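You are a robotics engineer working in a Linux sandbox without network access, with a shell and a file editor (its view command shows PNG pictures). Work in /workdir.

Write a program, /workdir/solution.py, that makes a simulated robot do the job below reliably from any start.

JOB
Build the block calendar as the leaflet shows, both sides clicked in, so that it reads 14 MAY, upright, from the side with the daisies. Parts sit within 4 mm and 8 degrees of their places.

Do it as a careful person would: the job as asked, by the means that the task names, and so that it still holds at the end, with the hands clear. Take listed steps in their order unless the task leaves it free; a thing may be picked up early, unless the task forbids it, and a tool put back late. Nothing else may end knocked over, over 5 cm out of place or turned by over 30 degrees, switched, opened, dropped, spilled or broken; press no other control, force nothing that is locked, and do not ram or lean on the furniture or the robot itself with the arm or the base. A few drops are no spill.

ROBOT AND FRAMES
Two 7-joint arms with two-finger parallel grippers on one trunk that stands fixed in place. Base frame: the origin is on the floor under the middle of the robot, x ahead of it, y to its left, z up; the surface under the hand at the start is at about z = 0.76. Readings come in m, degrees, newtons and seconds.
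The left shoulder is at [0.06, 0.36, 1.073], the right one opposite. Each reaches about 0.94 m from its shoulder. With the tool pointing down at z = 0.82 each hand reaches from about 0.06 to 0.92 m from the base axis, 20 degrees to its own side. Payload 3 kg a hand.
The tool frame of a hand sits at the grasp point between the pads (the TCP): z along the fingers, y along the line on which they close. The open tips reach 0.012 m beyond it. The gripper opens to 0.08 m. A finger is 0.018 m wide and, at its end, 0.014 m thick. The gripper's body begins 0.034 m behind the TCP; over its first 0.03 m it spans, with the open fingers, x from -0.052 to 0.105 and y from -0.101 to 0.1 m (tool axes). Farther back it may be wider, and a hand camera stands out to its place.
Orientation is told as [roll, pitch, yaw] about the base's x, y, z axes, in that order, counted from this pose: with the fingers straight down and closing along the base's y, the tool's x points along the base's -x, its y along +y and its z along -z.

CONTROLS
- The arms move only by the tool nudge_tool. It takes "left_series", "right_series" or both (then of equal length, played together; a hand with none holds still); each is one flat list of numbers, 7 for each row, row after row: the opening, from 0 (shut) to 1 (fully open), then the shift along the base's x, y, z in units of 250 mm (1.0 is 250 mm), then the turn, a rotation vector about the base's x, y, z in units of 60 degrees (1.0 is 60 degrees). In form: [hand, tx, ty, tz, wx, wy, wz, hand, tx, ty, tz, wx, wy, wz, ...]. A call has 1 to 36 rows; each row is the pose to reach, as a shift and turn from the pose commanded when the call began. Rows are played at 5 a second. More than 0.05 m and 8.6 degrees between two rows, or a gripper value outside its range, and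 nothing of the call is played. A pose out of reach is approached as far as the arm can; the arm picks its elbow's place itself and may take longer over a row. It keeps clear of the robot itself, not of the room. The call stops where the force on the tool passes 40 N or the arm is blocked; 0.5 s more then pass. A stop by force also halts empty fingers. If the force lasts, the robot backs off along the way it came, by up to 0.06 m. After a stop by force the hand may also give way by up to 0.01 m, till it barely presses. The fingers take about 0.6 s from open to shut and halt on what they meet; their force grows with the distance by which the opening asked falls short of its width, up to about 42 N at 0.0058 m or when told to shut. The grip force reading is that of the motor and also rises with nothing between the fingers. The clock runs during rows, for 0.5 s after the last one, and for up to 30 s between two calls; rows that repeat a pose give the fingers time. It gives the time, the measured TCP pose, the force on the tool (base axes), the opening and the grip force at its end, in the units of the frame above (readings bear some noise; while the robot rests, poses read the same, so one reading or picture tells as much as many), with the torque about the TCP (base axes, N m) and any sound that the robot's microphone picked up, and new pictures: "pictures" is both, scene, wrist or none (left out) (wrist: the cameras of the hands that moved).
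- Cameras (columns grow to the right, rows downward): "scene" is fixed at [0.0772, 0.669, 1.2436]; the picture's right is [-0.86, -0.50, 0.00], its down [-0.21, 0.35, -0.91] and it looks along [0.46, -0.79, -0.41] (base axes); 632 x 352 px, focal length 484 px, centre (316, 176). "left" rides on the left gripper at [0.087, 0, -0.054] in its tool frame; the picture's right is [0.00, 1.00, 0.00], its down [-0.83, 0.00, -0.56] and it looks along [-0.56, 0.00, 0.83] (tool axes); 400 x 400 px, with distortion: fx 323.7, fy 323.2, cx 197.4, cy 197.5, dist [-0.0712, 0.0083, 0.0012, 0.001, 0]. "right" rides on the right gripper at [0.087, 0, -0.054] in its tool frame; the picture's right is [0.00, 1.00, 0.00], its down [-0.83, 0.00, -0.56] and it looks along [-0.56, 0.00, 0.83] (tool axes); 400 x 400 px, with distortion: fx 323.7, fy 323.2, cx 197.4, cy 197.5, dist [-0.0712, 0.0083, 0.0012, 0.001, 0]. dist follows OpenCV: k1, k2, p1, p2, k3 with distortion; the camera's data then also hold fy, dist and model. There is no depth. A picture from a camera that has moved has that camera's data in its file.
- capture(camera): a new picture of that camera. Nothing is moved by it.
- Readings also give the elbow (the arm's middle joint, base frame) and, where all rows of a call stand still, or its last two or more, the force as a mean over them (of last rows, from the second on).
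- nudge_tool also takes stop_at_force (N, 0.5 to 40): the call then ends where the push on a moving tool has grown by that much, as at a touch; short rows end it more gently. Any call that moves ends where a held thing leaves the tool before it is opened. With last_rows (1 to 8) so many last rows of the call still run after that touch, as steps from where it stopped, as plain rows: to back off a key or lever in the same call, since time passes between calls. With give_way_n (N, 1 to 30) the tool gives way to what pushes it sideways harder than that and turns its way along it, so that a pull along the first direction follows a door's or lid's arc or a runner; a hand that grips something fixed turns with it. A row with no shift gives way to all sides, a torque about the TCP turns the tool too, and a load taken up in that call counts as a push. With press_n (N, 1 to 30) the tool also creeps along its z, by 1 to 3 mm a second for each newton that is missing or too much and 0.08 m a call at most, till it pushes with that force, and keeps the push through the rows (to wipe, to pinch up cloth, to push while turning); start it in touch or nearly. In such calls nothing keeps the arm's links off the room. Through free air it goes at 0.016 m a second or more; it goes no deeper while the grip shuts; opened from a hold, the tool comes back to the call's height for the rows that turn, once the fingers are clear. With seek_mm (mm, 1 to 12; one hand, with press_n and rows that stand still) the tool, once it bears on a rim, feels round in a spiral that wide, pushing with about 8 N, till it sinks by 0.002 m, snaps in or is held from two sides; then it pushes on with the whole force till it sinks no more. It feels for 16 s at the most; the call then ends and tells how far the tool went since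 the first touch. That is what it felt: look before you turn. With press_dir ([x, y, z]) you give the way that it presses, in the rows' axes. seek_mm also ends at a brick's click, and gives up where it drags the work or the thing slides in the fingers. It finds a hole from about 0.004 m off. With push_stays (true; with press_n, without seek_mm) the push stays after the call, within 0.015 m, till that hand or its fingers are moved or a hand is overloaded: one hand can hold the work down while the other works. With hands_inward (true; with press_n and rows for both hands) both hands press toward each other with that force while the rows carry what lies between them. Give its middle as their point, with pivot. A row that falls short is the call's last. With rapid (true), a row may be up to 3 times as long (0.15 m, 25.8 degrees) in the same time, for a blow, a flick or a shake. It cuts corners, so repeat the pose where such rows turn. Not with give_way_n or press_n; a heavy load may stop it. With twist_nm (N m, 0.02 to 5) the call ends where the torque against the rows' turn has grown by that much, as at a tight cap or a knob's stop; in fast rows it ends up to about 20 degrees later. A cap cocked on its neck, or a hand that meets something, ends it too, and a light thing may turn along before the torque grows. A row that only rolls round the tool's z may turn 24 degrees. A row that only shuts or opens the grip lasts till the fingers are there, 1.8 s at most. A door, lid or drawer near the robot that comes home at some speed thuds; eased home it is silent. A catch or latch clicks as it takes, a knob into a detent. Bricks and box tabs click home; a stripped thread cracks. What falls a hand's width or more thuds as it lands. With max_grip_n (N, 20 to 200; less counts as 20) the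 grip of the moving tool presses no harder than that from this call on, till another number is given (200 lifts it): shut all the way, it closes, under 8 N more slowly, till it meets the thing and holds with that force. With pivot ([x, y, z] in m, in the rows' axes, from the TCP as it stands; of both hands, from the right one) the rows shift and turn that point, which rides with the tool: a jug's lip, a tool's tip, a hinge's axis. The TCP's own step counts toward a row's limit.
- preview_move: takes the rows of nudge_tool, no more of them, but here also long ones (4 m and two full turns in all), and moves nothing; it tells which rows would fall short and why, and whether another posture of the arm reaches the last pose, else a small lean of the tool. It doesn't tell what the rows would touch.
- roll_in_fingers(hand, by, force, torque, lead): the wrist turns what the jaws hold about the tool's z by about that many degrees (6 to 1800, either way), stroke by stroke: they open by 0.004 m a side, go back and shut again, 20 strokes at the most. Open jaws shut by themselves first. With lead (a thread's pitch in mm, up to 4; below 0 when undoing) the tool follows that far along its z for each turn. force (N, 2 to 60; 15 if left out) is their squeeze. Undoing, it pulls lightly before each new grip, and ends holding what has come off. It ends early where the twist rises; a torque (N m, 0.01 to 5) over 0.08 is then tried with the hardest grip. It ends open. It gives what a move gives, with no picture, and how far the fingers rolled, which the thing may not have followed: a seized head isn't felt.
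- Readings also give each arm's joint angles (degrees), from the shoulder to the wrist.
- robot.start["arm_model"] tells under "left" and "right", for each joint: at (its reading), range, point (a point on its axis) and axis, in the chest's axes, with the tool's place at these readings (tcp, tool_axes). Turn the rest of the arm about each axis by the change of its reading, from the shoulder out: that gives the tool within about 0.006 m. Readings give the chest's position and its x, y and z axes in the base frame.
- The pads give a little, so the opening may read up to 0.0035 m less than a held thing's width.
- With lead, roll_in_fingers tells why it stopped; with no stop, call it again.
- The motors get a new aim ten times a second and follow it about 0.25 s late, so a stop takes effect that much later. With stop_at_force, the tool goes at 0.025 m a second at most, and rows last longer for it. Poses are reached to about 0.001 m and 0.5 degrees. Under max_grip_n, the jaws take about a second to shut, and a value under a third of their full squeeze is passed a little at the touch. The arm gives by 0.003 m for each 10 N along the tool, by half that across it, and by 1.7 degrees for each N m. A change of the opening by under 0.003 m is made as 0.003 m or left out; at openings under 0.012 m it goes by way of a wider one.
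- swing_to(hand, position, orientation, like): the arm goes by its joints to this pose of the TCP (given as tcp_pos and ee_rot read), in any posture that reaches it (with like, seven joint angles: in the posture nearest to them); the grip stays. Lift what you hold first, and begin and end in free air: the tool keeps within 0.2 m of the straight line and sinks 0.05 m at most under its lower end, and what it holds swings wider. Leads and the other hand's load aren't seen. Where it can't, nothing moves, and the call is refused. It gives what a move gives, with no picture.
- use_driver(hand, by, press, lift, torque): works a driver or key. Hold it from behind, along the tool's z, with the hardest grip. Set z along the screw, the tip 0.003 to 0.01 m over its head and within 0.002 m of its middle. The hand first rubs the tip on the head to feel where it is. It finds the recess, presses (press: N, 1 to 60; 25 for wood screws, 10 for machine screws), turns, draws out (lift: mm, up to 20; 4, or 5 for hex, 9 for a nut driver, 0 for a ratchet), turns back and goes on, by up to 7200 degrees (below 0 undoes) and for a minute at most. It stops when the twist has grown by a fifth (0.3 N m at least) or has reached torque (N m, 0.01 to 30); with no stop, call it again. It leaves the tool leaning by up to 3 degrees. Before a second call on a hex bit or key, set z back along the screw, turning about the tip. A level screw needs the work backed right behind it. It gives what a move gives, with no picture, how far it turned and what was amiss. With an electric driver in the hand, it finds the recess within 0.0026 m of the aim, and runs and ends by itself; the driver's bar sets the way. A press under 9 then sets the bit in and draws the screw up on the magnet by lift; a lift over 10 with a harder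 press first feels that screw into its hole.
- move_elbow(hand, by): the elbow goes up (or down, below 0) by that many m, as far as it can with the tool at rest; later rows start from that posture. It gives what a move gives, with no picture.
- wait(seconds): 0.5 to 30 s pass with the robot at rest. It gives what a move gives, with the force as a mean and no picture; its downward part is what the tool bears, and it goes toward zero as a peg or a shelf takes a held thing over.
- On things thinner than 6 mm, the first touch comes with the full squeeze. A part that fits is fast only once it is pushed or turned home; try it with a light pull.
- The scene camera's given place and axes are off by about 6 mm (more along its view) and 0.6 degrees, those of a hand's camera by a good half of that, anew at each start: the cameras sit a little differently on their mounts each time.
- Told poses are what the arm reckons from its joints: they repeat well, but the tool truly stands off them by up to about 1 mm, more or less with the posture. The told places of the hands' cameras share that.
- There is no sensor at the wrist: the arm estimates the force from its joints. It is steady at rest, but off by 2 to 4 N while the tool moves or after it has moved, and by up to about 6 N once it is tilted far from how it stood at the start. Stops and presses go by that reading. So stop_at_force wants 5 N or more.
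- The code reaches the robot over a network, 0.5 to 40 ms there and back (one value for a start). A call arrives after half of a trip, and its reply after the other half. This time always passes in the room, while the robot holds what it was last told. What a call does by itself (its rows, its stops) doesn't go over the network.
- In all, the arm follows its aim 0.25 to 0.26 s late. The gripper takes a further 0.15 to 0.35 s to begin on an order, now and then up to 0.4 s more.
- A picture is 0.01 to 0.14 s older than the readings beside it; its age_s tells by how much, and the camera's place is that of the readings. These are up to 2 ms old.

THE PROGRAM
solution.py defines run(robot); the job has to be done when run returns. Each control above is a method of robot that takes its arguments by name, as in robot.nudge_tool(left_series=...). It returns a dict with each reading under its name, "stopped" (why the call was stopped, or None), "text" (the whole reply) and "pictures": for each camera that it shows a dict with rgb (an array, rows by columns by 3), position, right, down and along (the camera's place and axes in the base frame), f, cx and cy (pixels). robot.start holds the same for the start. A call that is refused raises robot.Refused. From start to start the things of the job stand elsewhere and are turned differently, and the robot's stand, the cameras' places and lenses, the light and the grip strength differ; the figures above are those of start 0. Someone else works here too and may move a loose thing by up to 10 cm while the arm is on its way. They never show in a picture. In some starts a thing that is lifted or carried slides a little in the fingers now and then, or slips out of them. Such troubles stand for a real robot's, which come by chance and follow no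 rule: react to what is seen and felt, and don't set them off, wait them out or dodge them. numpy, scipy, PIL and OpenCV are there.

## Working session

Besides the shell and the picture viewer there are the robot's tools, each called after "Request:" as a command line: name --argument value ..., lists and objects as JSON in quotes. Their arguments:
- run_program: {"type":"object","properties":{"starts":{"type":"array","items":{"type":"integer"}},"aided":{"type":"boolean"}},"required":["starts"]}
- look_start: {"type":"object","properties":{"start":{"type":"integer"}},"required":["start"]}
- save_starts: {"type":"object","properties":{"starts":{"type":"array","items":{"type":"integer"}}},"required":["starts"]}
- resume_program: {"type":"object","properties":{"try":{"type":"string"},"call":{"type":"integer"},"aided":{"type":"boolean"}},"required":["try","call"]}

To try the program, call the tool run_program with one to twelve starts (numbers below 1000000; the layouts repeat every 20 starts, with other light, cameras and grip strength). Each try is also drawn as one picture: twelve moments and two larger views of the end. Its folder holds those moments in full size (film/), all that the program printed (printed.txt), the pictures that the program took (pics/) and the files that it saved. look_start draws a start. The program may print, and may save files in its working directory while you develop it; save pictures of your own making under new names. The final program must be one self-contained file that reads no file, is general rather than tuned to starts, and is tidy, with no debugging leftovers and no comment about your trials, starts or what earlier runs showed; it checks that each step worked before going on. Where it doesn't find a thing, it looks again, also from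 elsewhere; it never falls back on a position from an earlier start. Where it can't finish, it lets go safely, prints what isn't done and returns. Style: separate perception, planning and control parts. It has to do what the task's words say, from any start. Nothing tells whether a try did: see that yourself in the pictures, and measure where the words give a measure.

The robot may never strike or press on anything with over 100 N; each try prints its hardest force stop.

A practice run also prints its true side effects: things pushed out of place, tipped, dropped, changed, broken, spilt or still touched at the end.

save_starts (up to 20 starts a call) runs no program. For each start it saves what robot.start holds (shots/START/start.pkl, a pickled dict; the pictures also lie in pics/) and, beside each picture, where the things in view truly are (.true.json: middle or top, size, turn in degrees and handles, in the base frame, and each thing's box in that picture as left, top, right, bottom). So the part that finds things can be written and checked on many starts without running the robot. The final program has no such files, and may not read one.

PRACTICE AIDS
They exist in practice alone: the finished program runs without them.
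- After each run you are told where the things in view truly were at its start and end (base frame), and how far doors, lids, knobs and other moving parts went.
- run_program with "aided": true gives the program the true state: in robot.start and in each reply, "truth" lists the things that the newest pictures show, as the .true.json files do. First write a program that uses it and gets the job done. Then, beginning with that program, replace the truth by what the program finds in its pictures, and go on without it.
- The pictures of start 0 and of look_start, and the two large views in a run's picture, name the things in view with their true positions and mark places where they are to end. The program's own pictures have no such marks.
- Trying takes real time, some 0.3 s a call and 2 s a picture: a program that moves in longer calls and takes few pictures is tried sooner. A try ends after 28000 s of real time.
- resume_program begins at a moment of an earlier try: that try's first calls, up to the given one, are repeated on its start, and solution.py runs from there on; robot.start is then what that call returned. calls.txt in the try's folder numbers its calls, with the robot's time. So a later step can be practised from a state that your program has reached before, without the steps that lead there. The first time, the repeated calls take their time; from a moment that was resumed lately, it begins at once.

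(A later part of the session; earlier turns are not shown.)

```bash
cd /workdir; cat src/20_percept.py | sed -n 1,400p
```

```text
# ======================================================================================
# Perception
# ======================================================================================

# Colours as (log red/green, log blue/green), with their spread along and across the hue.
COLOURS = {
    "teal": (-0.42, -0.10, 0.11, 0.08), "cream": (0.05, -0.12, 0.10, 0.07),
    "wood": (0.24, -0.39, 0.11, 0.06), "green": (-0.39, -0.62, 0.18, 0.10),
    "orange": (0.46, -0.76, 0.15, 0.08), "yellow": (0.15, -1.05, 0.28, 0.09),
    "pink": (0.47, 0.04, 0.14, 0.08), "blue": (-0.46, 0.30, 0.14, 0.08),
    "purple": (0.42, 0.68, 0.22, 0.10),
}
# What a colour may pass for from afar, where it is thin or in glare, and how much that counts.
LOOKALIKES = [("orange", "wood", 0.5), ("pink", "cream", 0.3), ("wood", "cream", 0.3),
              ("yellow", "cream", 0.25)]


def camera_pose(shot):
    """The place that a picture's camera is told to have: x right, y down, z along its view."""
    axes = np.column_stack([shot["right"], shot["down"], shot["along"]])
    return pose(shot["position"], Rotation.from_matrix(axes).as_matrix())


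class Picture:
    """A picture of a hand's camera, freed of distortion."""

    def __init__(self, shot, mount, tool, gap):
        lens = np.array([[shot["f"], 0, shot["cx"]], [0, shot.get("fy", shot["f"]), shot["cy"]],
                         [0, 0, 1.0]])
        height, width = shot["rgb"].shape[:2]
        maps = cv2.initUndistortRectifyMap(lens, np.array(shot.get("dist", np.zeros(5))), None,
                                           lens, (width, height), cv2.CV_32FC1)
        self.rgb = cv2.remap(shot["rgb"].astype(np.float32), *maps, cv2.INTER_CUBIC,
                             borderMode=cv2.BORDER_REPLICATE).clip(0, 255)
        self.told = camera_pose(shot)
        self.lens, self.size, self.tool, self.mount = lens, np.array([width, height]), tool, mount
        self.fingers = finger_boxes(gap).moved(tool)
        self.range = (self.told[2, 3] - TABLE_HEIGHT) / max(-self.told[2, 2], 0.3)

    @property
    def camera(self):
        return self.told @ self.mount.correction

    def homogeneous(self, points):
        camera = self.camera
        return (np.asarray(points) - camera[:3, 3]) @ camera[:3, :3] @ self.lens.T

    def project(self, points):
        scaled = self.homogeneous(points)
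        return scaled[..., :2] / np.maximum(scaled[..., 2:], 1e-3)

    def on_plane(self, pixels, height):
        """Where the pixels' rays meet the level plane at that height."""
        camera = self.camera
        rays = np.insert(pixels, 2, 1.0, axis=1) @ np.linalg.inv(self.lens).T @ camera[:3, :3].T
        return camera[:3, 3] + rays * ((height - camera[2, 3]) / np.minimum(rays[:, 2:], -1e-3))

    def shows(self, points, blockers=None, border=3):
        """Tells for each point whether it is in the picture and not hidden."""
        pixels = self.project(points)
        seen = ((pixels > border) & (pixels < self.size - 1 - border)).all(1)
        hiders = [self.fingers.grown(self.mount.slack)] + ([blockers] if blockers else [])
        seen[seen] = ~Boxes.union(hiders).hide(points[seen], self.camera[:3, 3])
        return seen

    def likeness(self):
        """For each colour and pixel, how probable it is that the pixel has that colour."""
        return classify_colours(self.rgb, LOOKALIKES if self.range > 0.27 else [])

    def edginess(self):
        """How near each pixel is to an edge: one image for each 30 degrees, stacked in rows."""
        smooth = cv2.GaussianBlur(self.rgb, (0, 0), 1.0)
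        down, right = np.gradient(2 * smooth / (3 + 0.02 * smooth.mean(2, keepdims=True)),
                                  axis=(0, 1))
        window, images = (1 + 2 * round(1.2 * MM * self.lens[0, 0] / self.range),) * 2, []
        for way in np.exp(1j * np.radians(range(0, 180, 30))):
            change = (right + 1j * down) * np.complex64(way).conj()
            contrast = np.linalg.norm(change.imag, axis=2) - np.linalg.norm(change.real, axis=2)
            images.append(cv2.blur(cv2.dilate(1 - 2 / (2 + contrast.clip(0)), np.ones(window)),
                                   window))
        return np.vstack(images)


def sample(image, pixels, interpolation=cv2.INTER_LINEAR):
    """The image's values at an array of pixels that has at least two leading axes."""
    grid = pixels.reshape(len(pixels), -1, 2).astype(np.float32)
    values = cv2.remap(image, grid, None, interpolation, borderMode=cv2.BORDER_REPLICATE)
    return values.reshape(pixels.shape[:-1] + image.shape[2:])


def classify_colours(rgb, lookalikes):
    """The colours' probabilities in a picture, whose cast is judged by the board's teal."""
    smooth = np.sqrt(cv2.GaussianBlur(rgb * rgb, (0, 0), 1.2))
    logs = np.log(smooth + 4)
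    chroma = np.dstack([logs[..., 0] - logs[..., 1], logs[..., 2] - logs[..., 1]])
    cast = chroma - np.float32(COLOURS["teal"][:2])
    board = (np.abs(cast) < 0.2).all(2) & (smooth[..., 1] > 25) & (smooth[..., 1] < 245)
    if board.sum() > 3000:
        chroma -= 0.7 * np.median(cast[board], axis=0)
    noise = (2.5 / (smooth[..., 1] + 4)) ** 2
    glare = 0.1 * np.clip((smooth.max(2) - 235) / 20, 0, 1)
    scores = {}
    for name, (red, blue, along, across) in COLOURS.items():
        hue = unit(np.float32([red, blue]))
        offset = chroma - np.float32([red, blue])
        radial, lateral = offset @ hue, offset @ np.float32([-hue[1], hue[0]])
        misfit = (radial ** 2 / (along ** 2 + noise + glare * (radial < 0) * (red ** 2 + blue ** 2))
                  + lateral ** 2 / (across ** 2 + noise + 0.1 * glare))
        scores[name] = (1 + misfit / 8) ** -5
    total = sum(scores.values()) + 0.002
    likeness = {name: (score / total).astype(np.float32) for name, score in scores.items()}
    for name, other, share in lookalikes:
        likeness[name] = likeness[name] + np.float32(share * scores[other] / total)
    return likeness


def spread(shift, spin, axes=np.eye(3)):
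    """The uncertainty of a pose: millimetres along and degrees about the given axes."""
    scales = np.concatenate([np.broadcast_to(shift, 3) * MM, np.radians(np.broadcast_to(spin, 3))])
    return np.kron(np.eye(2), axes) * scales


class Traces:
    """The contrast across short pieces of a shape's edges, as the pictures show it.

    grain: by how many pixels a piece may be off; more than one where it is close to the lens
    """

    STEP = 0.5
    PIECE = 14
    SAMPLES = np.linspace(-0.9, 0.9, 9)

    def __init__(self, shape, frame, pictures, blockers, reach):
        self.offsets = np.arange(-reach, reach + self.STEP / 2, self.STEP)
        blockers = Boxes.union([shape.solids.moved(frame), blockers])
        found = [self._trace(shape, frame, picture, blockers) for picture in pictures]
        self.slopes, self.contrast, self.weights = (np.concatenate(field) for field in zip(*found))
        self.grain = np.maximum(0.33 * MM * np.linalg.norm(self.slopes[:, :3], axis=1), 1.0)

    def _trace(self, shape, frame, picture, blockers):
        ends = apply(frame, shape.edges)
        lengths = np.linalg.norm(np.diff(picture.project(ends), axis=1)[:, 0], axis=1)
        lengths[(picture.homogeneous(ends)[..., 2] < 0.01).any(1)] = 0
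        counts = np.where(lengths < 7, 0, np.clip(np.round(lengths / self.PIECE), 1, 30))
        edge = np.repeat(np.arange(len(ends)), counts.astype(int))
        rank = np.arange(len(edge)) - np.searchsorted(edge, edge)
        share = (1 - 4 / lengths[edge]) / counts[edge]
        along = (2 / lengths[edge])[:, None] + share[:, None] * (
            rank[:, None] + 0.5 + self.SAMPLES / 2)
        points = ends[edge, :1] + along[..., None] * np.diff(ends, axis=1)[edge]
        seen = picture.shows(points[:, ::4].reshape(-1, 3), blockers).reshape(-1, 3).all(1)
        insets = shape.edge_insets(apply(inverse(frame), picture.camera[:3, 3]))
        points = (points + (insets @ frame[:3, :3].T)[edge, None])[seen]
        if not len(points):
            return np.zeros((0, 6)), np.zeros((0, len(self.offsets))), np.zeros(0)

        pixels = picture.project(points)
        way = pixels[:, -1] - pixels[:, 0]
        length = np.linalg.norm(way, axis=1)
        normal = way[:, ::-1] * (-1, 1) / length[:, None]
        steps = np.arange(-2, len(self.offsets) + 2) * self.STEP + self.offsets[0]
        grid = pixels[:, :, None] + normal[:, None, None] * steps[:, None]
        profile = sample(picture.rgb, grid).mean(1)
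        change = np.linalg.norm(profile[:, 4:] - profile[:, :-4], axis=2)
        contrast = change / (3.0 + 0.02 * profile[:, 2:-2].mean(2))

        middle = points[:, len(self.SAMPLES) // 2]
        nudged = picture.project(middle[:, None] + np.eye(3) * 1e-5)
        slope = ((nudged - picture.project(middle)[:, None]) @ normal[..., None])[..., 0] / 1e-5
        slopes = np.hstack([slope, np.cross(middle - frame[:3, 3], slope)])
        return slopes, contrast, np.minimum(length / self.PIECE, 1.2)

    def best_twist(self, uncertainty):
        """Tries a grid of poses for the one that lays the most edge on contrast."""
        effect = self.slopes @ uncertainty
        directions = np.linalg.svd(effect * self.weights[:, None], full_matrices=False)[2][:3]
        grids = []
        for direction in directions:
            moves = np.abs(effect @ direction)
            pixels = max(np.percentile(moves, 85), 0.75 * moves.max(), 1e-3)
            count = int(min(2.5 * pixels, self.offsets[-1]) / 1.2)
            grids.append(np.arange(-count, count + 1) * 1.2 / pixels)
        trials = np.stack(np.meshgrid(*grids), -1).reshape(-1, 3) @ directions
        merit = np.pad(self.contrast / (self.contrast + 4), ((0, 0), (1, 1)), constant_values=0.2)
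        index = (trials @ effect.T - self.offsets[0]) / self.STEP + 1.5
        index = np.clip(index, 0, merit.shape[1] - 1).astype(int)
        score = merit[np.arange(len(merit)), index] @ self.weights / self.weights.sum()
        return uncertainty @ trials[np.argmax(score - 0.004 * (trials ** 2).sum(1))]

    def matches(self, twist, tolerance):
        """For each piece the place and the strength of the peak that fits this twist best."""
        before, peak, after = self.contrast[:, :-2], self.contrast[:, 1:-1], self.contrast[:, 2:]
        places = self.offsets[1:-1] + self.STEP / 2 * (before - after) / np.minimum(
            before - 2 * peak + after, -1e-6)
        strength = np.where((peak > before) & (peak >= after), np.clip((peak - 1) / 2, 0, 1), 0)
        misfit = (places - (self.slopes @ twist)[:, None]) / self.grain[:, None]
        nearness = np.exp(-0.5 * (misfit / tolerance) ** 2)
        best = np.arange(len(peak)), np.argmax(strength * np.sqrt(peak) * nearness, axis=1)
        return places[best], strength[best]


class Sighting:
    """A fitted pose.

    support: the share of the visible edges that the pictures bear out
    length: how many pieces of edge are visible
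    firmness: the support in that level direction in which it is least
    colour: the share of the visible faces that has the part's colour
    doubt: what speaks against it otherwise
    """

    def __init__(self, frame, support=0.0, length=0.0, information=np.zeros((6, 6))):
        self.pose, self.support, self.length, self.information = frame, support, length, information
        self.firmness = self.colour = self.in_view = self.doubt = 0.0

    @property
    def merit(self):
        return (self.support * min(self.colour / 0.7, 1.0) * min(self.in_view / 0.5, 1.0)
                - self.doubt)

    @property
    def rank(self):
        """Of two sightings of the same part, the one of higher rank is to be believed."""
        return self.merit + 0.6 * self.colour


def fit_edges(shape, guess, pictures, uncertainty, blockers, reach=14):
    """The pose near the guess at which the shape's edges lie on those in the pictures."""
    traces = Traces(shape, guess, pictures, blockers, reach)
    if len(traces.weights) < 6:
        return Sighting(guess)
    frame = twisted(guess, traces.best_twist(uncertainty))
    prior = np.linalg.inv(uncertainty @ uncertainty.T)
    for tolerance in (2.5, 1.5, 1.0):
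        traces = Traces(shape, frame, pictures, blockers, 5)
        if len(traces.weights) < 6:
            return Sighting(guess)
        twist, drift = np.zeros(6), twist_between(guess, frame)
        for _ in range(4):
            places, strength = traces.matches(twist, tolerance)
            misfit = (places - traces.slopes @ twist) / traces.grain
            weights = (traces.weights * strength / (1 + (2 * misfit / tolerance) ** 2) ** 1.5
                       / (0.6 * traces.grain) ** 2)
            information = traces.slopes.T @ (traces.slopes * weights[:, None])
            twist = np.linalg.solve(information + prior,
                                    traces.slopes.T @ (weights * places) - prior @ drift)
        frame = twisted(frame, twist)
    borne_out = traces.weights * np.minimum(2 * strength, 1) * (np.abs(misfit) < 1.0)
    length = traces.weights.sum()
    sighting = Sighting(frame, borne_out.sum() / length, length, information)
    ways = traces.slopes[:, :2].T / np.linalg.norm(traces.slopes[:, :3], axis=1)
    sighting.firmness = np.linalg.eigvals(np.linalg.solve(
        ways * traces.weights @ ways.T + 2 * np.eye(2), ways * borne_out @ ways.T)).real.min()
    return sighting


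def colour_share(part, frame, pictures, blockers):
    """How much of what should be the part has its colour, and how much of it is in view.

    Glare may hide any colour.
    """
    points = apply(frame, part.shape.skin)
    values, in_view = [], 0.0
    for picture in pictures:
        seen = picture.shows(points, blockers)
        if seen.any():
            pixels = picture.project(points[seen])[None]
            values.append(np.maximum(sample(picture.likeness[part.colour], pixels),
                                     0.55 * (sample(picture.rgb, pixels).max(2) > 245)))
            in_view = max(in_view, seen.mean())
    return (float(np.hstack(values).mean()) if values else 0.0), in_view


def rough_fits(part, frames, picture, skin=None):
    """How well the part fits the picture at each of many poses, in three shares.

    They tell how much of its skin has its colour, how much of a rim round it has that colour,
    too, and how much of its outline lies on edges. Pixels are complex numbers here.
    """
    views = np.float32(picture.lens @ inverse(picture.camera)[:3] @ frames)

    def project(points):
        x, y, z = (views @ np.float32(np.insert(points, 3, 1, axis=1).T)).swapaxes(0, 1)
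        return (x + 1j * y) / np.maximum(z, 0.01)

    def share(image, pixels, layer=0):
        inside = ((pixels.real > 0) & (pixels.real < picture.size[0] - 1)
                  & (pixels.imag > 0) & (pixels.imag < picture.size[1] - 1))
        grid = np.stack([pixels.real, pixels.imag + layer * picture.size[1]], -1)
        return np.where(inside, sample(image, grid), 0.25).mean(1)

    corners, rows = project(part.shape.corners), np.arange(len(frames))[:, None]
    ways = np.complex64(np.exp(-2j * np.pi * np.arange(16) / 16))
    hull = corners[rows, (corners[:, None] * ways[:, None]).real.argmax(2)]
    legs = np.roll(hull, -1, axis=1) - hull
    ends = np.abs(legs).cumsum(1)
    stations = ends[:, -1:] * np.float32(np.arange(0.5, 32) / 32)
    leg = rows, (ends[:, None] < stations[..., None]).sum(2)
    along = legs[leg] / np.abs(legs[leg])
    outline = hull[leg] + legs[leg] - along * (ends[leg] - stations)
    rim = outline - 1j * along * (4 * MM * picture.lens[0, 0] / views[:, 2, 3:])
    likeness = picture.likeness[part.colour]
    return (share(likeness, project(part.shape.skin[::2] if skin is None else skin)),
            share(likeness, rim),
            share(picture.edginess, outline, np.round(np.angle(along) * 6 / np.pi) % 6))


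def rough_merits(*arguments):
    covered, spilt, edged = rough_fits(*arguments)
    return covered - 0.7 * spilt + 0.8 * edged - np.maximum(0.45 - covered, 0) * 3


def level_candidates(part, floor, picture, allowed, others, cover=None):
    """The poses that fit best of those in which the part lies at that height, clear of others.

    cover: boxes in the part's frame that hide some of it
    """
    shape = part.shape
    rotation, period = shape.stance, min(shape.period, 180)
    pixels = np.argwhere(picture.likeness[part.colour][::2, ::2] > 0.3)[:, ::-1] * 2.0
    middle = rotation @ shape.blocks.centres[0]
    centres = picture.on_plane(pixels, floor + shape.depth(rotation) + middle[2])
    centres = centres[np.linalg.norm(centres - picture.camera[:3, 3], axis=1) < 0.6]
    pitch = max(2.5 * MM, np.sort(shape.half)[1] / 6)
    cells = np.unique(np.round(centres[allowed(centres), :2] / pitch), axis=0)
    if not len(cells):
        return []
    centres = np.insert(cells * pitch, 2, centres[0, 2], axis=1)
    frames, merits = [], []
    for angle in range(0, period, 6):
        turned = pose(rotation=turn(EZ, angle) @ rotation) @ pose(-shape.blocks.centres[0])
        frames.append(np.tile(turned, (len(centres), 1, 1)))
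        frames[-1][:, :3, 3] += centres
        eye = apply(inverse(turned), picture.camera[:3, 3] - centres.mean(0))
        skin = cover and shape.skin[~cover.hide(shape.skin, eye)]
        merits.append(rough_merits(part, frames[-1], picture, skin))
    found = best_distinct(shape, np.concatenate(frames), np.concatenate(merits), others,
                          6 if part is PLINTH else 4)
    return found + [about_face(frame) for frame in found if shape.period > period]


def tumbled_candidates(part, point, floor, pictures, others):
    """Poses near the point, turned any way, that fit the pictures. Found by annealing."""
    shape, random = part.shape, np.random.default_rng(len(pictures))
    frames, merits = np.tile(pose(point), (1500, 1, 1)), np.full(1500, -np.inf)
    for step, size in enumerate(np.append([9, 9, 9], np.geomspace(0.7, 0.04, 120))):
        if step in (20, 50):
            best = np.argsort(-merits)[:len(merits) // 3]
            frames, merits = frames[best], merits[best]
        trials, moves = frames.copy(), random.normal(size=(2, len(frames), 3))
        trials[:, :3, 3] += moves[0] * min(size, 0.7) * 15 * MM
        spins = Rotation.from_rotvec(moves[1] * size / 2).as_matrix()
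        trials[:, :3, :3] = spins @ frames[:, :3, :3]
        lowest = floor - (trials[:, 2, :3] @ shape.corners.T).min(1)
        trials[:, 2, 3] = np.maximum(trials[:, 2, 3], lowest)
        new = np.mean([rough_merits(part, trials, picture) for picture in pictures], axis=0)
        frames[new > merits], merits = trials[new > merits], np.maximum(new, merits)
    return best_distinct(shape, frames, merits, others, 8)


def best_distinct(shape, frames, merits, others, count):
    """The best of the poses that are clear of the other things and unlike each other."""
    best = np.argsort(-merits)[:min((merits > 0.15).sum(), 3000)]
    frames, found = frames[best][shape.solids.clearance(frames[best], others) > -5 * MM], []
    while len(found) < count and len(frames):
        found.append(frames[0])
        twins = (frames[0] @ shape.symmetries)[:, :3, :3]
        alike = np.einsum("nij,sij->ns", frames[:, :3, :3], twins).max(1) > 2.93
        near = np.linalg.norm(frames[:, :3, 3] - frames[0, :3, 3], axis=1) < shape.radius / 4
        frames = frames[~(near & alike)]
    return found


def find_board(pictures):
    """The board's pose from the teal in the pictures, or None if its outline isn't whole."""
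    pitch, height = 3 * MM, TABLE_HEIGHT + BOARD_SIZE[2]
    x, y = np.meshgrid(np.arange(0.1, 1.2, pitch), np.arange(-0.8, 0.8, pitch), indexing="ij")
    points = np.stack([x, y, np.full_like(x, height)], -1)
    teal = np.zeros(x.shape, np.float32)
    for picture in pictures:
        seen = picture.shows(points.reshape(-1, 3)).reshape(x.shape)
        teal = np.maximum(teal, seen * sample(picture.likeness["teal"], picture.project(points)))
    mask = cv2.morphologyEx(np.uint8(teal > 0.5), cv2.MORPH_OPEN, np.ones((5, 5), np.uint8))
    count, labels, stats, _ = cv2.connectedComponentsWithStats(mask)
    if count < 2:
        return None
    patch = points[labels == 1 + stats[1:, cv2.CC_STAT_AREA].argmax()][:, :2]
    corners = cv2.boxPoints(cv2.minAreaRect(np.float32(patch / MM))) * MM
    short, long = sorted(np.diff(corners[:3], axis=0), key=np.linalg.norm)
    if np.abs(np.linalg.norm([long, short], axis=1) - BOARD_SIZE[:2]).max() > 0.025:
        return None
    right = unit(long) * -np.sign(long[1])
    return pose((*corners.mean(0), height), turn(EZ, heading(right)))
```

```bash
cd /workdir; cat src/40_control.py; cat src/30_plan_arm.py
```

```text
# ======================================================================================
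# Control
# ======================================================================================

class Setback(Exception):
    """A step didn't go as planned; looking and planning again may help."""


Load = collections.namedtuple("Load", "part pose width")


class Hand:
    """One arm with its gripper and its camera."""

    ROW_SHIFT, ROW_TURN, ROWS, CALL_TURN = 0.25, 60.0, 36, 150.0

    def __init__(self, robot, name):
        start = robot.start
        self.robot, self.name = robot, name
        chest = pose(start["chest position"], np.array(start["chest axes"]).T)
        self.kinematics = Kinematics(start["arm_model"][name], chest)
        self.mount = Mount()
        self.load = None
        self.clicked = False
        self.side = np.sign(self.kinematics.shoulder[1])
        self._note(start)
        self.opening = min(self.gap, WIDEST_GAP)
        self.aim, self._readings = self.tool, 1
        self.camera_on_tool = inverse(self.tool) @ camera_pose(start["pictures"][name])

    def _note(self, reply):
        angles = Rotation.from_euler("xyz", reply[self.name + "_ee_rot"], degrees=True)
        self.tool = pose(reply[self.name + "_tcp_pos"], angles.as_matrix() @ TOOL_DOWN)
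        self.gap = reply[self.name + "_finger_gap"]
        self.reply = reply
        self.clicked |= any(sound in str(reply.get("heard")) for sound in ("snap", "click"))

    def body(self):
        """The hand and what it carries, with room for that to sag, in the tool's frame."""
        down = -self.aim[2, :3]
        carried = [self.load.part.shape.blocks.moved(shifted(self.load.pose, sag * down))
                   for sag in (0, SAG)] if self.load else []
        return Boxes.union([hand_boxes(self.gap)] + carried)

    @property
    def lost_load(self):
        return self.load is not None and self.gap < self.load.width - 4 * MM

    def check_hold(self):
        if self.lost_load:
            raise Setback(f"the {self.load.part.name} slipped out of the fingers")

    def height_over(self, tool):
        return self.tool[2, 3] - tool[2, 3]

    def picture(self, shot):
        tool = camera_pose(shot) @ inverse(self.camera_on_tool)
        return Picture(shot, self.mount, tool, self.gap)

    def look(self):
        return self.picture(self.robot.capture(camera=self.name)["pictures"][self.name])

    def _call(self, frames, **options):
        """One call of rows. Rows count from the pose last asked for, so that is kept as aim."""
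        rows = []
        for frame in frames:
            twist = twist_between(self.aim, frame)
            rows += [self.opening / WIDEST_GAP, *twist[:3] / self.ROW_SHIFT,
                     *np.degrees(twist[3:]) / self.ROW_TURN]
        options[self.name + "_series"] = [round(float(value), 6) for value in rows]
        try:
            self._note(self.robot.nudge_tool(**options))
        except self.robot.Refused as refusal:
            raise Setback(f"the {self.name} hand refused a move ({refusal})") from refusal
        distance, angle = distance_and_angle(frames[-1], self.tool)
        if self.reply["stopped"] or "press_n" in options or distance > 4 * MM or angle > 3:
            self.aim, self._readings = self.tool, 1
            return False
        self._readings += 1
        share = max(1 / self._readings, 0.08)
        self.aim = twisted(frames[-1], share * twist_between(frames[-1], self.tool))
        return True

    def _play(self, frames, **options):
        """Runs the tool through the poses. Tells whether it got to the last one."""
        frames = list(frames)
        while frames:
            count = 1
            while (count < min(len(frames), self.ROWS)
                   and distance_and_angle(self.aim, frames[count])[1] < self.CALL_TURN):
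                count += 1
            if not self._call(frames[:count], **options):
                return False
            frames = frames[count:]
        return True

    def _eased(self, start, end, stride, angle):
        """The rows of one leg, short ones at its two ends."""
        count = self.kinematics.steps(start, end, stride, angle)
        lengths = np.concatenate([[0.35], np.ones(count - 1), [0.5, 0.15]])
        return list(self.kinematics.between(start, end, np.cumsum(lengths) / lengths.sum()))

    def travel(self, waypoints):
        """Goes along waypoints in free air, more gently with a load."""
        stride, angle = (0.022, 6.5) if self.load else (0.04, 8.0)
        frames = []
        for start, end in zip([self.aim] + waypoints[1:], waypoints[1:]):
            frames += self._eased(start, end, stride, angle)
        if not self._play(frames + frames[-1:]):
            if self.reply["stopped"]:
                self.rise(HOVER)
            self.check_hold()
            raise Setback(f"the {self.name} hand didn't get where it was going")

    @property
    def wound_up(self):
        """Tells whether the upper arm's joints have gone round to near their stops."""
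        return abs(self.reply[self.name + "_joint angles"][2]) > 85

    def unwind(self):
        """Swings the arm into its usual posture; the tool ends where it is."""
        angles = Rotation.from_matrix(self.aim[:3, :3] @ TOOL_DOWN).as_euler("xyz", degrees=True)
        usual = np.degrees(self.kinematics.solve(self.aim[None])[0][0])
        with contextlib.suppress(self.robot.Refused):
            self._note(self.robot.swing_to(hand=self.name, position=self.aim[:3, 3].tolist(),
                                           orientation=angles.tolist(), like=usual.tolist()))
            self.aim, self._readings = self.tool, 1

    def glide(self, *goals):
        """Goes straight from pose to pose nearby."""
        self._play(frame for start, end in zip([self.aim, *goals], goals)
                   for frame in self._eased(start, end, 0.008, 3.0))

    def rise(self, height):
        self.glide(shifted(self.aim, height * EZ))

    def back_off(self):
        """Leaves the way it came in."""
        self.glide(*way_in(self.aim)[1::-1])

    def feel(self, *goals, force=7.0, stride=5 * MM):
        """Goes slowly through the poses, until it touches something. Tells whether it did."""
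        frames = self.kinematics.along([self.aim, *goals], stride, 1.5)
        return not self._play([*frames, frames[-1]], stop_at_force=force)

    def set_gap(self, gap):
        self.opening = float(np.clip(gap, 0, WIDEST_GAP))
        self._call([self.aim])
        self._call([self.aim] * 2)

    def press(self, force):
        """Pushes down until that force is met, and eases off again."""
        self.feel(shifted(self.aim, -0.035 * EZ), force=force, stride=1.3 * MM)

    def seek(self):
        """Bears lightly on a rim and feels round for the hole. Eases off at the end."""
        self._call([self.aim] * 3, press_n=10, press_dir=[0, 0, -1], seek_mm=3)
        if not self.reply["stopped"]:
            self.press(5)


# ======================================================================================
# Planning
# ======================================================================================

def wrapped(angle):
    """An angle in radians, brought within half a turn of zero."""
    return (angle + np.pi) % (2 * np.pi) - np.pi


def tool_yaw(frames):
    """How far each tool pose is turned about the vertical, in radians."""
    turned = frames[..., :3, :3] @ TOOL_DOWN
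    return np.arctan2(turned[..., 1, 0] - turned[..., 0, 1], turned[..., 0, 0] + turned[..., 1, 1])


def lean_of(frames):
    """By how many degrees each tool pose is off pointing straight down."""
    return np.degrees(np.arccos(np.clip(-frames[..., 2, 2], -1, 1)))


def tool_pose(position, yaw, lean=0.0, sway=0.0):
    """A tool that points down at a yaw, then leans about its y and sways about its x."""
    return pose(position, turn(EZ, yaw) @ TOOL_DOWN @ turn(EY, lean) @ turn(EX, sway))


class Kinematics:
    """An arm's chain of joints. It tells what is in reach with the elbow about upright."""

    USED = np.radians([(-120, 120), (-70, 90), (-60, 60), (34, 167), (-100, 100), (-24, 165),
                       (-199, 109)])

    def __init__(self, model, chest):
        self.points = apply(chest, model["point"])
        self.axes = np.array([chest[:3, :3] @ unit(np.array(axis)) for axis in model["axis"]])
        self.rest = np.radians(model["at"])
        axes = Rotation.from_matrix(np.array(model["tool_axes"]).T).as_matrix()
        self.tool = chest @ pose(model["tcp"], axes)
        self.shoulder = self.points[0]

    def _bearing(self, frames):
        way = frames[..., :3, 3] - self.shoulder
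        return np.arctan2(way[..., 1], way[..., 0])

    def wrist_yaw(self, frames):
        """The tool's yaw, counted the way round that the last joint can turn."""
        middle = (tool_yaw(self.tool) + self._bearing(frames) - self._bearing(self.tool)
                  + np.sign(self.axes[6, 2]) * (self.USED[6].mean() - self.rest[6]))
        return middle + wrapped(tool_yaw(frames) - middle)

    def _forward(self, angles):
        """The tool's rotations, positions and Jacobians."""
        rotation = np.broadcast_to(np.eye(3), (len(angles), 3, 3))
        origin = np.zeros((len(angles), 3))
        axes, points = [], []
        for axis, point, angle in zip(self.axes, self.points, (angles - self.rest).T):
            axes.append(rotation @ axis)
            points.append(rotation @ point + origin)
            skew = np.cross(np.eye(3), axis)
            rotation = rotation @ (np.eye(3) + np.multiply.outer(np.sin(angle), skew)
                                   + np.multiply.outer(1 - np.cos(angle), skew @ skew))
            origin = points[-1] - rotation @ point
        position = rotation @ self.tool[:3, 3] + origin
        axes, points = np.stack(axes, 1), np.stack(points, 1)
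        jacobian = np.concatenate([np.cross(axes, position[:, None] - points), axes], 2)
        return rotation @ self.tool[:3, :3], position, jacobian.transpose(0, 2, 1)

    def solve(self, frames):
        """The joint angles for each pose, and whether they reach it."""
        swing = self._bearing(frames) - self._bearing(self.tool)
        angles = np.tile(np.radians([0.0, 30, 0, 90, 0, 60, 0]), (len(frames), 1))
        angles[:, 0] = self.rest[0] + self.rest[2] + np.sign(self.axes[0, 2]) * swing
        angles[:, 6] = self.rest[6] + np.sign(self.axes[6, 2]) * (
            self.wrist_yaw(frames) - tool_yaw(self.tool) - swing)
        for _ in range(9):
            rotation, position, jacobian = self._forward(angles)
            spin = np.cross(rotation, frames[:, :3, :3], axis=1).sum(2) / 2
            error = np.hstack([frames[:, :3, 3] - position, spin])
            slopes = jacobian.transpose(0, 2, 1)
            step = (slopes @ np.linalg.solve(jacobian @ slopes + 1e-5 * np.eye(6),
                                             error[..., None]))[..., 0]
            angles += step / np.maximum(np.abs(step).max(1, keepdims=True) / 0.5, 1)
        return angles, np.abs(error).max(1) < 2 * MM

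    def room(self, frames):
        """By how many degrees the joints stay within their use; below 0 out of reach."""
        frames = np.asarray(frames).reshape(-1, 4, 4)
        if not len(frames):
            return np.zeros(0)
        angles, reached = self.solve(frames)
        room = np.minimum(angles - self.USED[:, 0], self.USED[:, 1] - angles)
        return np.where(reached, np.degrees(room.min(1)), -90.0)

    def between(self, start, end, shares):
        """Poses on the straight way between two poses, turning as the wrist can."""
        ends = np.array([start, end])
        yaws = self.wrist_yaw(ends)
        spins = Rotation.from_rotvec(np.outer(yaws, EZ))
        tilts = (spins.inv() * Rotation.from_matrix(ends[:, :3, :3] @ TOOL_DOWN)).as_rotvec()
        mix = np.column_stack([1 - shares, shares])
        rotations = Rotation.from_rotvec(np.outer(mix @ yaws, EZ)) * Rotation.from_rotvec(
            mix @ tilts)
        frames = np.tile(np.eye(4), (len(shares), 1, 1))
        frames[:, :3, :3] = rotations.as_matrix() @ TOOL_DOWN
        frames[:, :3, 3] = mix @ ends[:, :3, 3]
        return frames

    def steps(self, start, end, stride, angle):
        """How many steps of at most that stride and angle the way takes."""
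        ends = np.array([start, end])
        yaw = np.degrees(np.abs(np.diff(self.wrist_yaw(ends))[0]))
        own = [turn(EZ, -np.degrees(tool_yaw(frame))) @ frame[:3, :3] for frame in ends]
        lean = distance_and_angle(pose(rotation=own[0]), pose(rotation=own[1]))[1]
        length = np.linalg.norm(end[:3, 3] - start[:3, 3])
        return max(1, int(np.ceil(max(length / stride, (yaw + lean) / angle))))

    def along(self, waypoints, stride=0.012, angle=6.0):
        """Closely spaced poses along the waypoints, without the first one."""
        legs = []
        for start, end in zip(waypoints, waypoints[1:]):
            count = self.steps(start, end, stride, angle)
            legs.append(self.between(start, end, np.arange(1, count + 1) / count))
        return np.concatenate(legs)
```

```bash
cd /workdir; cat src/34_plan_grasp.py
```

```text
HOVER = 60 * MM
SLACK = 4 * MM
SAG = 16 * MM
SQUEEZE = 10 * MM

Transfer = collections.namedtuple("Transfer", "hand grasp width target final")


class Grasps:
    """The ways to hold a shape: tool poses in its frame, with their widths and drawbacks."""

    LEANS = (0, 8, -8, 15, -15, 22, -22, 30, -30, 37, -37, 44, -44, 51, -51)
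    OFFSETS = np.array([0, 4, -4, 8, -8, 16, -16, 26, -26, 36, -36, 46, -46]) * MM
    TAB_OFFSETS = np.array([39, -39]) * MM

    def __init__(self, shape):
        found = []
        for axes in right_angle_turns():
            corners = shape.corners @ axes
            room = max(np.ptp(corners[:, 0]) / 2 - 10 * MM, 4.5 * MM)
            if shape is SIDE and axes[1, 1] and axes[2, 0]:
                room = shape.half[2] - 10 * MM
                found += self._entering(corners[8:], axes, self.TAB_OFFSETS, self.LEANS[:5])
            found += self._entering(corners, axes, self.OFFSETS[np.abs(self.OFFSETS) < room],
                                    self.LEANS)
        tools, widths, costs = (np.array(field) for field in zip(*found))
        clear = HAND_BODY.clearance(tools, shape.blocks) > 3 * MM
        self.tools, self.widths, self.costs = tools[clear], widths[clear], costs[clear]
        self.symmetries = np.array(shape.symmetries)
        twins = (self.symmetries[:, None] @ self.tools).reshape(len(self.symmetries), -1, 16)
        self.twins = KDTree(self.tools.reshape(-1, 16)).query(twins)[1]

    @staticmethod
    def _entering(corners, axes, offsets, leans):
        """The grasps that close along the axes' y and come in along their z."""
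        length, width, depth = np.ptp(corners, axis=0)
        if width > WIDEST_GAP - 3 * MM:
            return
        full = min(depth - 2.5 * MM, 0.42 * depth + 4.5 * MM)
        for bite, lean, offset in itertools.product(
                (full, 0.7 * full) if full > 9 * MM else (full,), leans, offsets):
            sine, cosine = np.sin(np.radians(lean)), np.cos(np.radians(lean))
            tip = max(12 * cosine + 6 * abs(sine), 10 * cosine + 9 * abs(sine)) * MM
            touch = max(FINGER_REACH - bite / 2, 2 * MM)
            position = (offset - touch * sine, 0, corners[:, 2].min() + bite - tip)
            area = min(bite, 19 * MM) * min(length / 2 + 6 * MM - abs(offset), length, 18 * MM)
            cost = (150 * MM ** 2 / area + abs(offset) / (16 * MM) + abs(lean) / 100
                    + 0.3 * (bite < full) + 1.5 * (width > WIDEST_GAP - 10 * MM))
            yield pose(axes @ position, axes @ turn(EY, lean)), width, cost

    def costs_at(self, frames, hands, obstacles):
        """The cost of each grasp, by frame, hand and grasp; infinite where it won't do."""
        tools = np.asarray(frames)[:, None] @ self.tools
        costs = np.full((len(frames), len(hands), len(self.tools)), np.inf, np.float32)
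        upright = (tools[..., 2, 2] < -0.4) & (np.abs(tools[..., 2, 1]) < 0.65)
        for width in np.unique(self.widths):
            at, grasp = np.nonzero(upright & (self.widths == width))
            costs[at, :, grasp] = approach_costs(tools[at, grasp], width + SLACK, hands, obstacles)
        return costs

    def any_way_round(self, frames, hands, obstacles):
        """The frames in all turns that keep the shape, and the grasps' costs at those."""
        costs = np.concatenate([self.costs_at([frame], hands, obstacles) for frame in frames])
        return ((np.asarray(frames)[:, None] @ self.symmetries).reshape(-1, 4, 4),
                costs[:, :, self.twins].swapaxes(1, 2).reshape(-1, *costs.shape[1:]))


@functools.lru_cache
def grasps_of(shape):
    return Grasps(shape)


def grasp_costs(part, scene, hands, obstacles):
    """What it costs to take the part where it is, by hand and grasp."""
    grasps = grasps_of(part.shape)
    return grasps.costs_at([scene.poses[part]], hands, obstacles)[0] + grasps.costs


def way_in(tools):
    """The poses by which a tool comes to its place: first along the fingers, then straight down."""
    poses = np.repeat(np.asarray(tools)[None], 5, axis=0)
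    for frames, share in zip(poses, (0.75, 0.75, 0.5, 0.25, 0)):
        frames[..., 2, 3] += share * HOVER
    poses[0, ..., :3, 3] -= 0.25 * HOVER * poses[0, ..., :3, 2]
    return poses


def approach_costs(tools, gap, hands, obstacles):
    """What it costs each hand to come down to each tool pose with the fingers that far apart."""
    costs = np.full((len(tools), len(hands)), np.inf)
    fingers, index = finger_boxes(gap), np.arange(len(tools))
    space = np.full(len(tools), Boxes.FAR)
    for stage in way_in(tools)[::-1]:
        raised = stage[index]
        space[index] = np.minimum(space[index], HAND_BODY.clearance(raised, obstacles))
        index = index[(space[index] > 3 * MM) & (fingers.clearance(raised, obstacles) > 1.1 * MM)]
    tools = tools[index]
    room = np.column_stack([hand.kinematics.room(tools) for hand in hands])
    cramped = finger_boxes(gap + 6 * MM).clearance(tools, obstacles) < 1.1 * MM
    shared = cramped + (lean_of(tools) / 30) ** 2 + ((12 - space[index] / MM).clip(0) / 5) ** 2
    costs[index] = np.where(room > 0, shared[:, None] + ((20 - room).clip(0) / 12) ** 2, np.inf)
    return costs


def fits(hand, tool, gap, obstacles):
    """Tells whether the hand can still come to that pose, with less to spare than is planned."""
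    return (hand.kinematics.room(tool)[0] > -4
            and HAND_BODY.clearance(tool, obstacles)[0] > 1.5 * MM
            and finger_boxes(gap).clearance(tool, obstacles)[0] > 0)


def widest_gap(tool, width, obstacles):
    """An opening with good room round a part that the hand can come down with, or None."""
    way = way_in(tool)[1:]
    if HAND_BODY.clearance(way, obstacles).min() > 1.5 * MM:
        for extra, margin in ((16, 1.5), (10, 1.5), (7, 1.0), (4, 0.3)):
            gap = min(width + extra * MM, WIDEST_GAP)
            if finger_boxes(gap).clearance(way, obstacles).min() > margin * MM:
                return gap
    return None


def lift_over(part, target, things):
    """How high above the target the part is clear of everything, even if it sags in the grip."""
    lifts = np.arange(24, 100, 2) * MM
    space = part.shape.blocks.clearance([shifted(target, lift * EZ) for lift in lifts], things)
    return lifts[np.argmax((space > 5 * MM) | (lifts == lifts[-1]))] + SAG


def plan_put_down(hand, scene, count=3):
    """The best poses in which the hand can set down what it holds, as it holds it.

    Where none can be reached in which the part would stay, it may also tip over.
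    """
    part, held = hand.load.part, scene.poses[hand.load.part][:3, :3]
    steady = [rest @ same for rest in staging_poses(part, scene) for same in part.shape.symmetries]
    rests = np.array(steady + [
        part.shape.resting(turn(EZ, angle) @ held, *spot[:2], scene.floor)
        for spot in free_spots(part, scene, 4) for angle in range(0, 360, 45)]).reshape(-1, 4, 4)
    tools = rests @ inverse(hand.load.pose)
    costs = (approach_costs(tools, hand.load.width + SLACK, [hand], scene.obstacles([part]))[:, 0]
             + effort(hand, tools) / 5 + 20 * (np.arange(len(rests)) >= len(steady)))
    return rests[[index for index in np.argsort(costs)[:count] if np.isfinite(costs[index])]]


def free_spots(part, scene, count):
    """Points on the board, apart from each other, with room for the part to be set down."""
    grid = [(x, y, 0) for x in range(-250, 251, 20) for y in range(-80, 61, 20)]
    points = apply(scene.board, np.array(grid) * MM)
    taken = Boxes.union([scene.things([part]), PUSH_LANE.moved(scene.poses[PLINTH])])
    space = taken.distances(points + 10 * MM * EZ).min(1) - part.shape.radius
    near = (scene.poses[part] + scene.poses[PLINTH])[:3, 3] / 2
    merit = np.minimum(space, 0.04) - 0.08 * np.linalg.norm(points - near, axis=1)
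    spots = []
    for point in points[np.argsort(-merit)][space[np.argsort(-merit)] > 8 * MM]:
        if len(spots) < count and all(np.linalg.norm(point - spot) > 0.075 for spot in spots):
            spots.append(point)
    return spots


def staging_poses(part, scene):
    """Poses for the part to rest in between two grasps; a side may also stand in the rack."""
    shape = part.shape
    poses = [shape.resting(turn(EZ, angle) @ shape.stance, *spot[:2], scene.floor)
             for spot in free_spots(part, scene, 4) for angle in range(0, shape.period, 30)]
    if shape is SIDE:
        others = [frame[:3, 3] for other, frame in scene.poses.items() if other is not part]
        poses += [seat for seat in scene.rack @ np.array(RACK_SEATS)
                  if np.linalg.norm(others - seat[:3, 3], axis=1).min() > 0.03]
    return poses


def tipped(part, frame, floor):
    """Poses on an edge from which the part tips into that pose when it is let go."""
    half, rotation, (x, y) = part.shape.half, frame[:3, :3], frame[:2, 3]
    angle = 70 if part.shape in (SIDE, SLAB) else 20
    return [part.shape.resting(turn(rotation[:, axis], sign * angle) @ rotation, x, y, floor)
            for axis in range(3) for sign in (-1, 1)
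            if abs(rotation[2, axis]) < 0.1 and half[axis] == half.max()]


class TransferPlanner:
    """Finds the next move of a part toward its place: straight there or by way of the board.

    mishaps: (hand, tool pose) of earlier grasps that went wrong; others are preferred, and a
    spot where that happened three times is given up
    """

    REGRASP = 4.0

    def __init__(self, part, scene, hands, mishaps=()):
        self.part, self.scene, self.hands, self.grasps = part, scene, hands, grasps_of(part.shape)
        self.obstacles = Boxes.union([scene.obstacles([part]), scene.calendar_before(part)])
        self.take = grasp_costs(part, scene, hands, scene.obstacles([part]))
        tools, failures = scene.poses[part] @ self.grasps.tools, 0
        for hand, tool in mishaps:
            alike = np.linalg.norm(tools[:, :3, :3] - tool[:3, :3], axis=(1, 2)) < 0.5
            self.take[hands.index(hand), alike] += 1.0
            failures += ((np.linalg.norm(tools[:, :3, 3] - tool[:3, 3], axis=1) < 7 * MM)
                         & (np.abs(tools[:, :3, 1] @ tool[:3, 1]) > 0.9))
        self.take += np.where(failures < 3, failures, np.inf)
        self.targets = scene.set_downs(part)
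        later = STEPS[STEPS.index(part):]
        in_calendar = [other for other in later if other in scene.poses
                       and scene.over_plinth(scene.poses[other][:3, 3])]
        self.put = self.grasps.costs_at(self.targets, hands, Boxes.union(
            [scene.obstacles([part] + in_calendar), scene.calendar_before(part)]))

    def onward(self):
        """The transfers that lead toward the part's place, the best one first."""
        if not np.isfinite(self.take).any() or not np.isfinite(self.put).any():
            return []
        found = self._ranked(self.take + self.put, self.targets, True)
        if not found or found[0][0] > self.take.min() + self.put.min() + self.REGRASP + 1.5:
            found += self._by_the_board(False)
        if min(found, key=lambda pair: pair[0], default=[np.inf])[0] > 14:
            found += self._by_the_board(True)
        return [transfer for _, transfer in sorted(found, key=lambda pair: pair[0])]

    def aside(self):
        """The transfers to a spot from which the part can be fetched when its turn comes."""
        return [transfer for _, transfer in self._by_the_board(False, 50.0)]

    def _ranked(self, costs, targets, final, count=40):
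        """The cheapest (cost, transfer) pairs from costs by target, hand and grasp."""
        order, ranked = np.argpartition(costs, count, axis=None)[:count], []
        for at, arm, index in zip(*np.unravel_index(order, costs.shape)):
            hand, grasp = self.hands[arm], self.grasps.tools[index]
            if np.isfinite(costs[at, arm, index]):
                tools = np.array([hand.aim, self.scene.poses[self.part] @ grasp,
                                  targets[at] @ grasp])
                turning = np.abs(np.diff(hand.kinematics.wrist_yaw(tools))) @ (0.03, 0.12)
                ranked.append((costs[at, arm, index] + turning, Transfer(
                    hand, grasp, self.grasps.widths[index], targets[at], final)))
        return sorted(ranked, key=lambda pair: pair[0])

    def _by_the_board(self, tipping, dead_end=np.inf):
        """Works back from the place, grasp by grasp, through the poses the part can rest in."""
        rests = staging_poses(self.part, self.scene)
        if not rests:
            return []
        edges = [(edge, index) for index, rest in enumerate(rests[:len(rests) // 2])
                 for edge in tipped(self.part, rest, self.scene.floor) if tipping]
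        releases, costs = self.grasps.any_way_round(
            rests + [edge for edge, _ in edges], self.hands, self.obstacles)
        turns = len(self.grasps.symmetries)
        settles = np.add.outer(np.array([*range(len(rests)), *(index for _, index in edges)])
                               * turns, np.arange(turns)).ravel()
        at_rest, to_go = costs[:len(rests) * turns], self.put.min(0)
        for _ in range(5):
            onward = np.minimum((at_rest + (self.grasps.costs + to_go)).min((1, 2)), dead_end)
            through = costs + np.float32(onward[settles, None, None] + self.REGRASP)
            to_go = np.minimum(to_go, through.min(0))
        return self._ranked(np.float32(self.take) + through, releases, False)


def in_the_way(part, scene, hands):
    """A part to be set aside before this one is fitted, or None.

    That is one that lies in the calendar too early, one that the growing calendar would hem
    in, or one that keeps the hands from taking this part or from pushing or sliding it.
    """
    def cost_now(taken, *without):
        return grasp_costs(taken, scene, hands, scene.obstacles([taken, *without])).min()

    later = [other for other in STEPS[STEPS.index(part) + 1:] if other in scene.poses]
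    for other in reversed(later):
        if scene.over_plinth(scene.poses[other][:3, 3]) and other not in scene.built:
            return other
    for other in later:
        if other not in scene.built and other.shape is not SIDE:
            turn_come = Boxes.union([scene.obstacles(STEPS[:STEPS.index(other) + 1]),
                                     scene.calendar_before(other)])
            then = grasp_costs(other, scene, hands, turn_come).min()
            if then > 5 and cost_now(other) < then - 2:
                return other
    if next_stroke(part, scene) is not None:
        lane = PUSH_LANE.moved(scene.poses[PLINTH])
        for other in reversed(later):
            if other.shape.blocks.clearance(scene.poses[other], lane)[0] < 0:
                return other
    if np.isinf(cost_now(part)):
        room = part.shape.blocks.moved(scene.poses[part])
        for other in [other for other in later if other.shape is not SIDE]:
            if (np.isfinite(cost_now(part, other))
                    or other.shape.blocks.clearance(scene.poses[other], room)[0] < 6 * MM):
                return other
    return None


# A stroke runs along the y of its start; the fingers' tips pass just above that line.
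Stroke = collections.namedtuple("Stroke", "start length result")
Push = collections.namedtuple("Push", "cost hand gap start end result")


class AskewBar:
    """A bar's ends in the calendar's axes, mirrored so that its right end is the one ahead.

    leading, trailing: how far each end's back corner is behind the sides' front edges
    play: how far the leading end is from the side next to it
    """

    def __init__(self, part, frame, scene):
        local = inverse(scene.poses[PLINTH]) @ frame
        yaw = twist_between(part.nearest_variant(part.place, local), local)[5]
        self.lead, self.yaw = (1 if yaw > 0 else -1), abs(yaw)
        self.x, self.y, self.z = local[:3, 3] * (self.lead, 1, 1)
        corners = BAR.half[:2] * [(-1, 1), (1, 1), (1, -1)]
        turned = corners @ turn(EZ, np.degrees(self.yaw))[:2, :2].T
        trailing, back, front = turned + (self.x, self.y)
        self.trailing_corner = trailing
        self.leading, self.trailing = back[1] - ENTRANCE, trailing[1] - ENTRANCE
        self.play = HALF_WAY_ACROSS - front[0] + max(ENTRANCE - front[1], 0) * np.tan(self.yaw)


def way_down(part, target, lift, scene, final):
    """The steps by which a part comes down: how far to the calendar's right and how high.

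    In the calendar, bars and cubes are brought up against a side, which then guides them.
    """
    top, bottom = lift - 3 * MM, -0.5 * MM
    if final and part.shape is BAR:
        bar = AskewBar(part, target, scene)
        clear, against, height = 0, (bar.play + 1 * MM) * bar.lead, 1.5 * MM
    elif final and part.shape is CUBE:
        outward = np.sign(part.place[0, 3])
        clear, against, height = -2.5 * MM * outward, 1.5 * MM * outward, 44 * MM
    else:
        return [(0, top), (0, bottom)]
    return [(clear, top), (clear, height), (against, height), (against, bottom)]


def next_stroke(part, scene):
    """The push that takes a bar on the plinth toward its place, or None if there is none.

    A bar that would catch on a side is first pushed sideways.
    """
    plinth, frame = scene.poses[PLINTH], scene.poses[part]
    if part.shape is not BAR or np.degrees(np.hypot(*scene.misplacement(part)[3:5])) > 5:
        return None
    bar = AskewBar(part, frame, scene)
    if (abs(bar.z - BAR.half[2]) > 2 * MM or abs(bar.x) > 12 * MM or np.degrees(bar.yaw) > 40
            or bar.leading < 1.5 * MM or bar.y > part.place[1, 3]):
        return None
    if bar.trailing > 1.5 * MM or bar.play < 1.5 * MM:
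        y = bar.y - BAR.half[1] / np.cos(bar.yaw) - 12 * MM * np.tan(bar.yaw) - 3 * MM
        return Stroke(plinth @ pose((bar.lead * bar.x, y, 0)),
                      part.place[1, 3] - BAR.half[1] + 0.6 * MM - y,
                      part.nearest_variant(scene.place(part), frame))
    x, y = bar.trailing_corner
    start = pose((bar.lead * (x - 3 * MM), min(y - 6 * MM, ENTRANCE - 12 * MM), 0),
                 turn(EZ, -90 * bar.lead))
    slant = max(y - start[1, 3] - 8 * MM, 0) * np.tan(bar.yaw)
    return Stroke(plinth @ start, bar.play + slant + 4.5 * MM,
                  shifted(frame, (bar.play + slant) * (plinth @ start)[:3, 1]))


def loosening_strokes(part, scene):
    """The strokes along its axes and all round that slide a part; it may graze things then."""
    shape, frame, obstacles = part.shape, scene.poses[part], scene.obstacles([part])
    outline = apply(frame, np.linspace(*shape.edges.swapaxes(0, 1), 15).reshape(-1, 3))
    axes = [axis for axis in frame[:3, :3].T if abs(axis[2]) < 0.7]
    others = [turn(EZ, angle) @ scene.board[:3, 0] for angle in range(0, 180, 30)]
    axes += [axis for axis in others if np.abs(axes @ axis).max() < 0.98]

    def space(frame):
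        return shape.solids.clearance(shifted(frame, 1.5 * MM * EZ), obstacles)[0]

    for way in [sign * axis for axis in axes for sign in (1, -1)]:
        middle, starts = pose(frame[:3, 3], turn(EZ, heading(way) - 90)), []
        x, y, z = apply(inverse(middle), outline).T
        for aside in (0, 0.55 * x.min(), 0.55 * x.max()):
            met = np.abs(x - aside) < FINGER_THICKNESS
            rear = y[met].min()
            heights = z[met & (y < rear + 5 * MM)]
            starts.append(middle @ pose((aside, rear - 3 * MM,
                                         max(heights.min(), heights.max() - 16 * MM))))
        for length in np.array([15, 30, 50, 75, 105]) * MM:
            moved = shifted(frame, length * middle[:3, 1])
            if (space(moved) < min(space(frame), 0) - 2 * MM - 0.15 * length
                    or scene.on_board(moved[:3, 3]) != scene.on_board(frame[:3, 3])):
                break
            level = scene.settled(part, moved)
            yield from (Stroke(start, length + 3 * MM, level if space(level) > 0 else moved)
                        for start in starts)


def pushes(part, stroke, gap, tools, scene, hands):
    """The pushes that make the stroke, from tool poses in the frame of its start."""
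    starts, body = stroke.start @ tools, part.shape.blocks.moved(scene.poses[part])
    starts = starts[hand_boxes(gap).clearance(starts, body) > 0]
    way, costs = stroke.length * stroke.start[:3, 1], np.zeros((len(starts), len(hands)))
    for share in (0, 1, 0.5):
        costs = np.maximum(costs, approach_costs(pose(share * way) @ starts, gap, hands,
                                                 scene.obstacles([part])))
        starts, costs = (field[np.isfinite(costs).any(1)] for field in (starts, costs))
    costs += (lean_of(starts) / 20 + np.array([effort(hand, starts) for hand in hands]) / 20).T
    return [Push(costs[index, arm], hands[arm], gap, starts[index], shifted(starts[index], way),
                 stroke.result) for index, arm in np.argwhere(np.isfinite(costs))]


def pushing_tools(gap):
    """Tool poses with the fingers' tips just behind and above the start of a stroke."""
    tools = []
    for yaw, lean in itertools.product((0, 180), Grasps.LEANS[:13]):
        tool = tool_pose(15.5 * MM * EZ, yaw, lean)
        tool[1, 3] = -gap / 2 - FINGER_THICKNESS
        tools.append(shifted(tool, -7 * MM * tool[:3, 2] * (1, 1, 0)))
    return np.array(tools)


def poking_tools():
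    """Tool poses, turned all ways, with the shut fingers behind and above the start of a stroke."""
    tips = np.array(list(itertools.product((-8, 8), (-14, 14), (-4, 11)))) * MM
    tools = []
    for angles in itertools.product(range(0, 360, 30), range(-45, 46, 15), (0, 18, -18)):
        tool = tool_pose((0, 0, 0), *angles)
        x, y, z = apply(tool, tips).T
        low = z < z.min() + 16 * MM
        tools.append(shifted(tool, (-x[low].mean(), -y[low].max(), 3 * MM - z.min())))
    return np.array(tools)


def cheapest(options):
    return min(options, key=lambda option: option.cost, default=None)


def plan_push(part, scene, hands):
    """The best way to make a bar's next stroke with the back of a finger, or None."""
    stroke = next_stroke(part, scene)
    return stroke and cheapest(
        push for gap in (0.03, 0.05, 0.065, 0.08)
        for push in pushes(part, stroke, gap, pushing_tools(gap), scene, hands))


def plan_loosening(part, scene, hands, earlier):
    """The best push that slides a hemmed-in part toward where a hand can take it, or None.

    earlier: the pushes made so far; others are preferred
    """
    grasps, tools, options = grasps_of(part.shape), poking_tools(), []
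    spots = np.reshape(free_spots(part, scene, 4), (-1, 3))

    def to_go(frame):
        return np.linalg.norm(spots - frame[:3, 3], axis=1).min(initial=1.0)

    for stroke in loosening_strokes(part, scene):
        push = cheapest(pushes(part, stroke, 0, tools, scene, hands))
        if push is None:
            continue
        take = grasps.costs_at([stroke.result], hands, scene.obstacles([part])) + grasps.costs
        if np.isfinite(take).any() or to_go(stroke.result) < to_go(scene.poses[part]) - 5 * MM:
            off_middle = abs(apply(inverse(stroke.start), stroke.result[:3, 3])[0])
            repeats = sum(distance_and_angle(push.start, old.start)[0] < 7 * MM for old in earlier)
            lengths = stroke.length + 2 * to_go(stroke.result) + 5 * off_middle
            options.append(push._replace(
                cost=push.cost + min(take.min(), 20) + 20 * repeats + lengths / 0.04))
    return cheapest(options)
```

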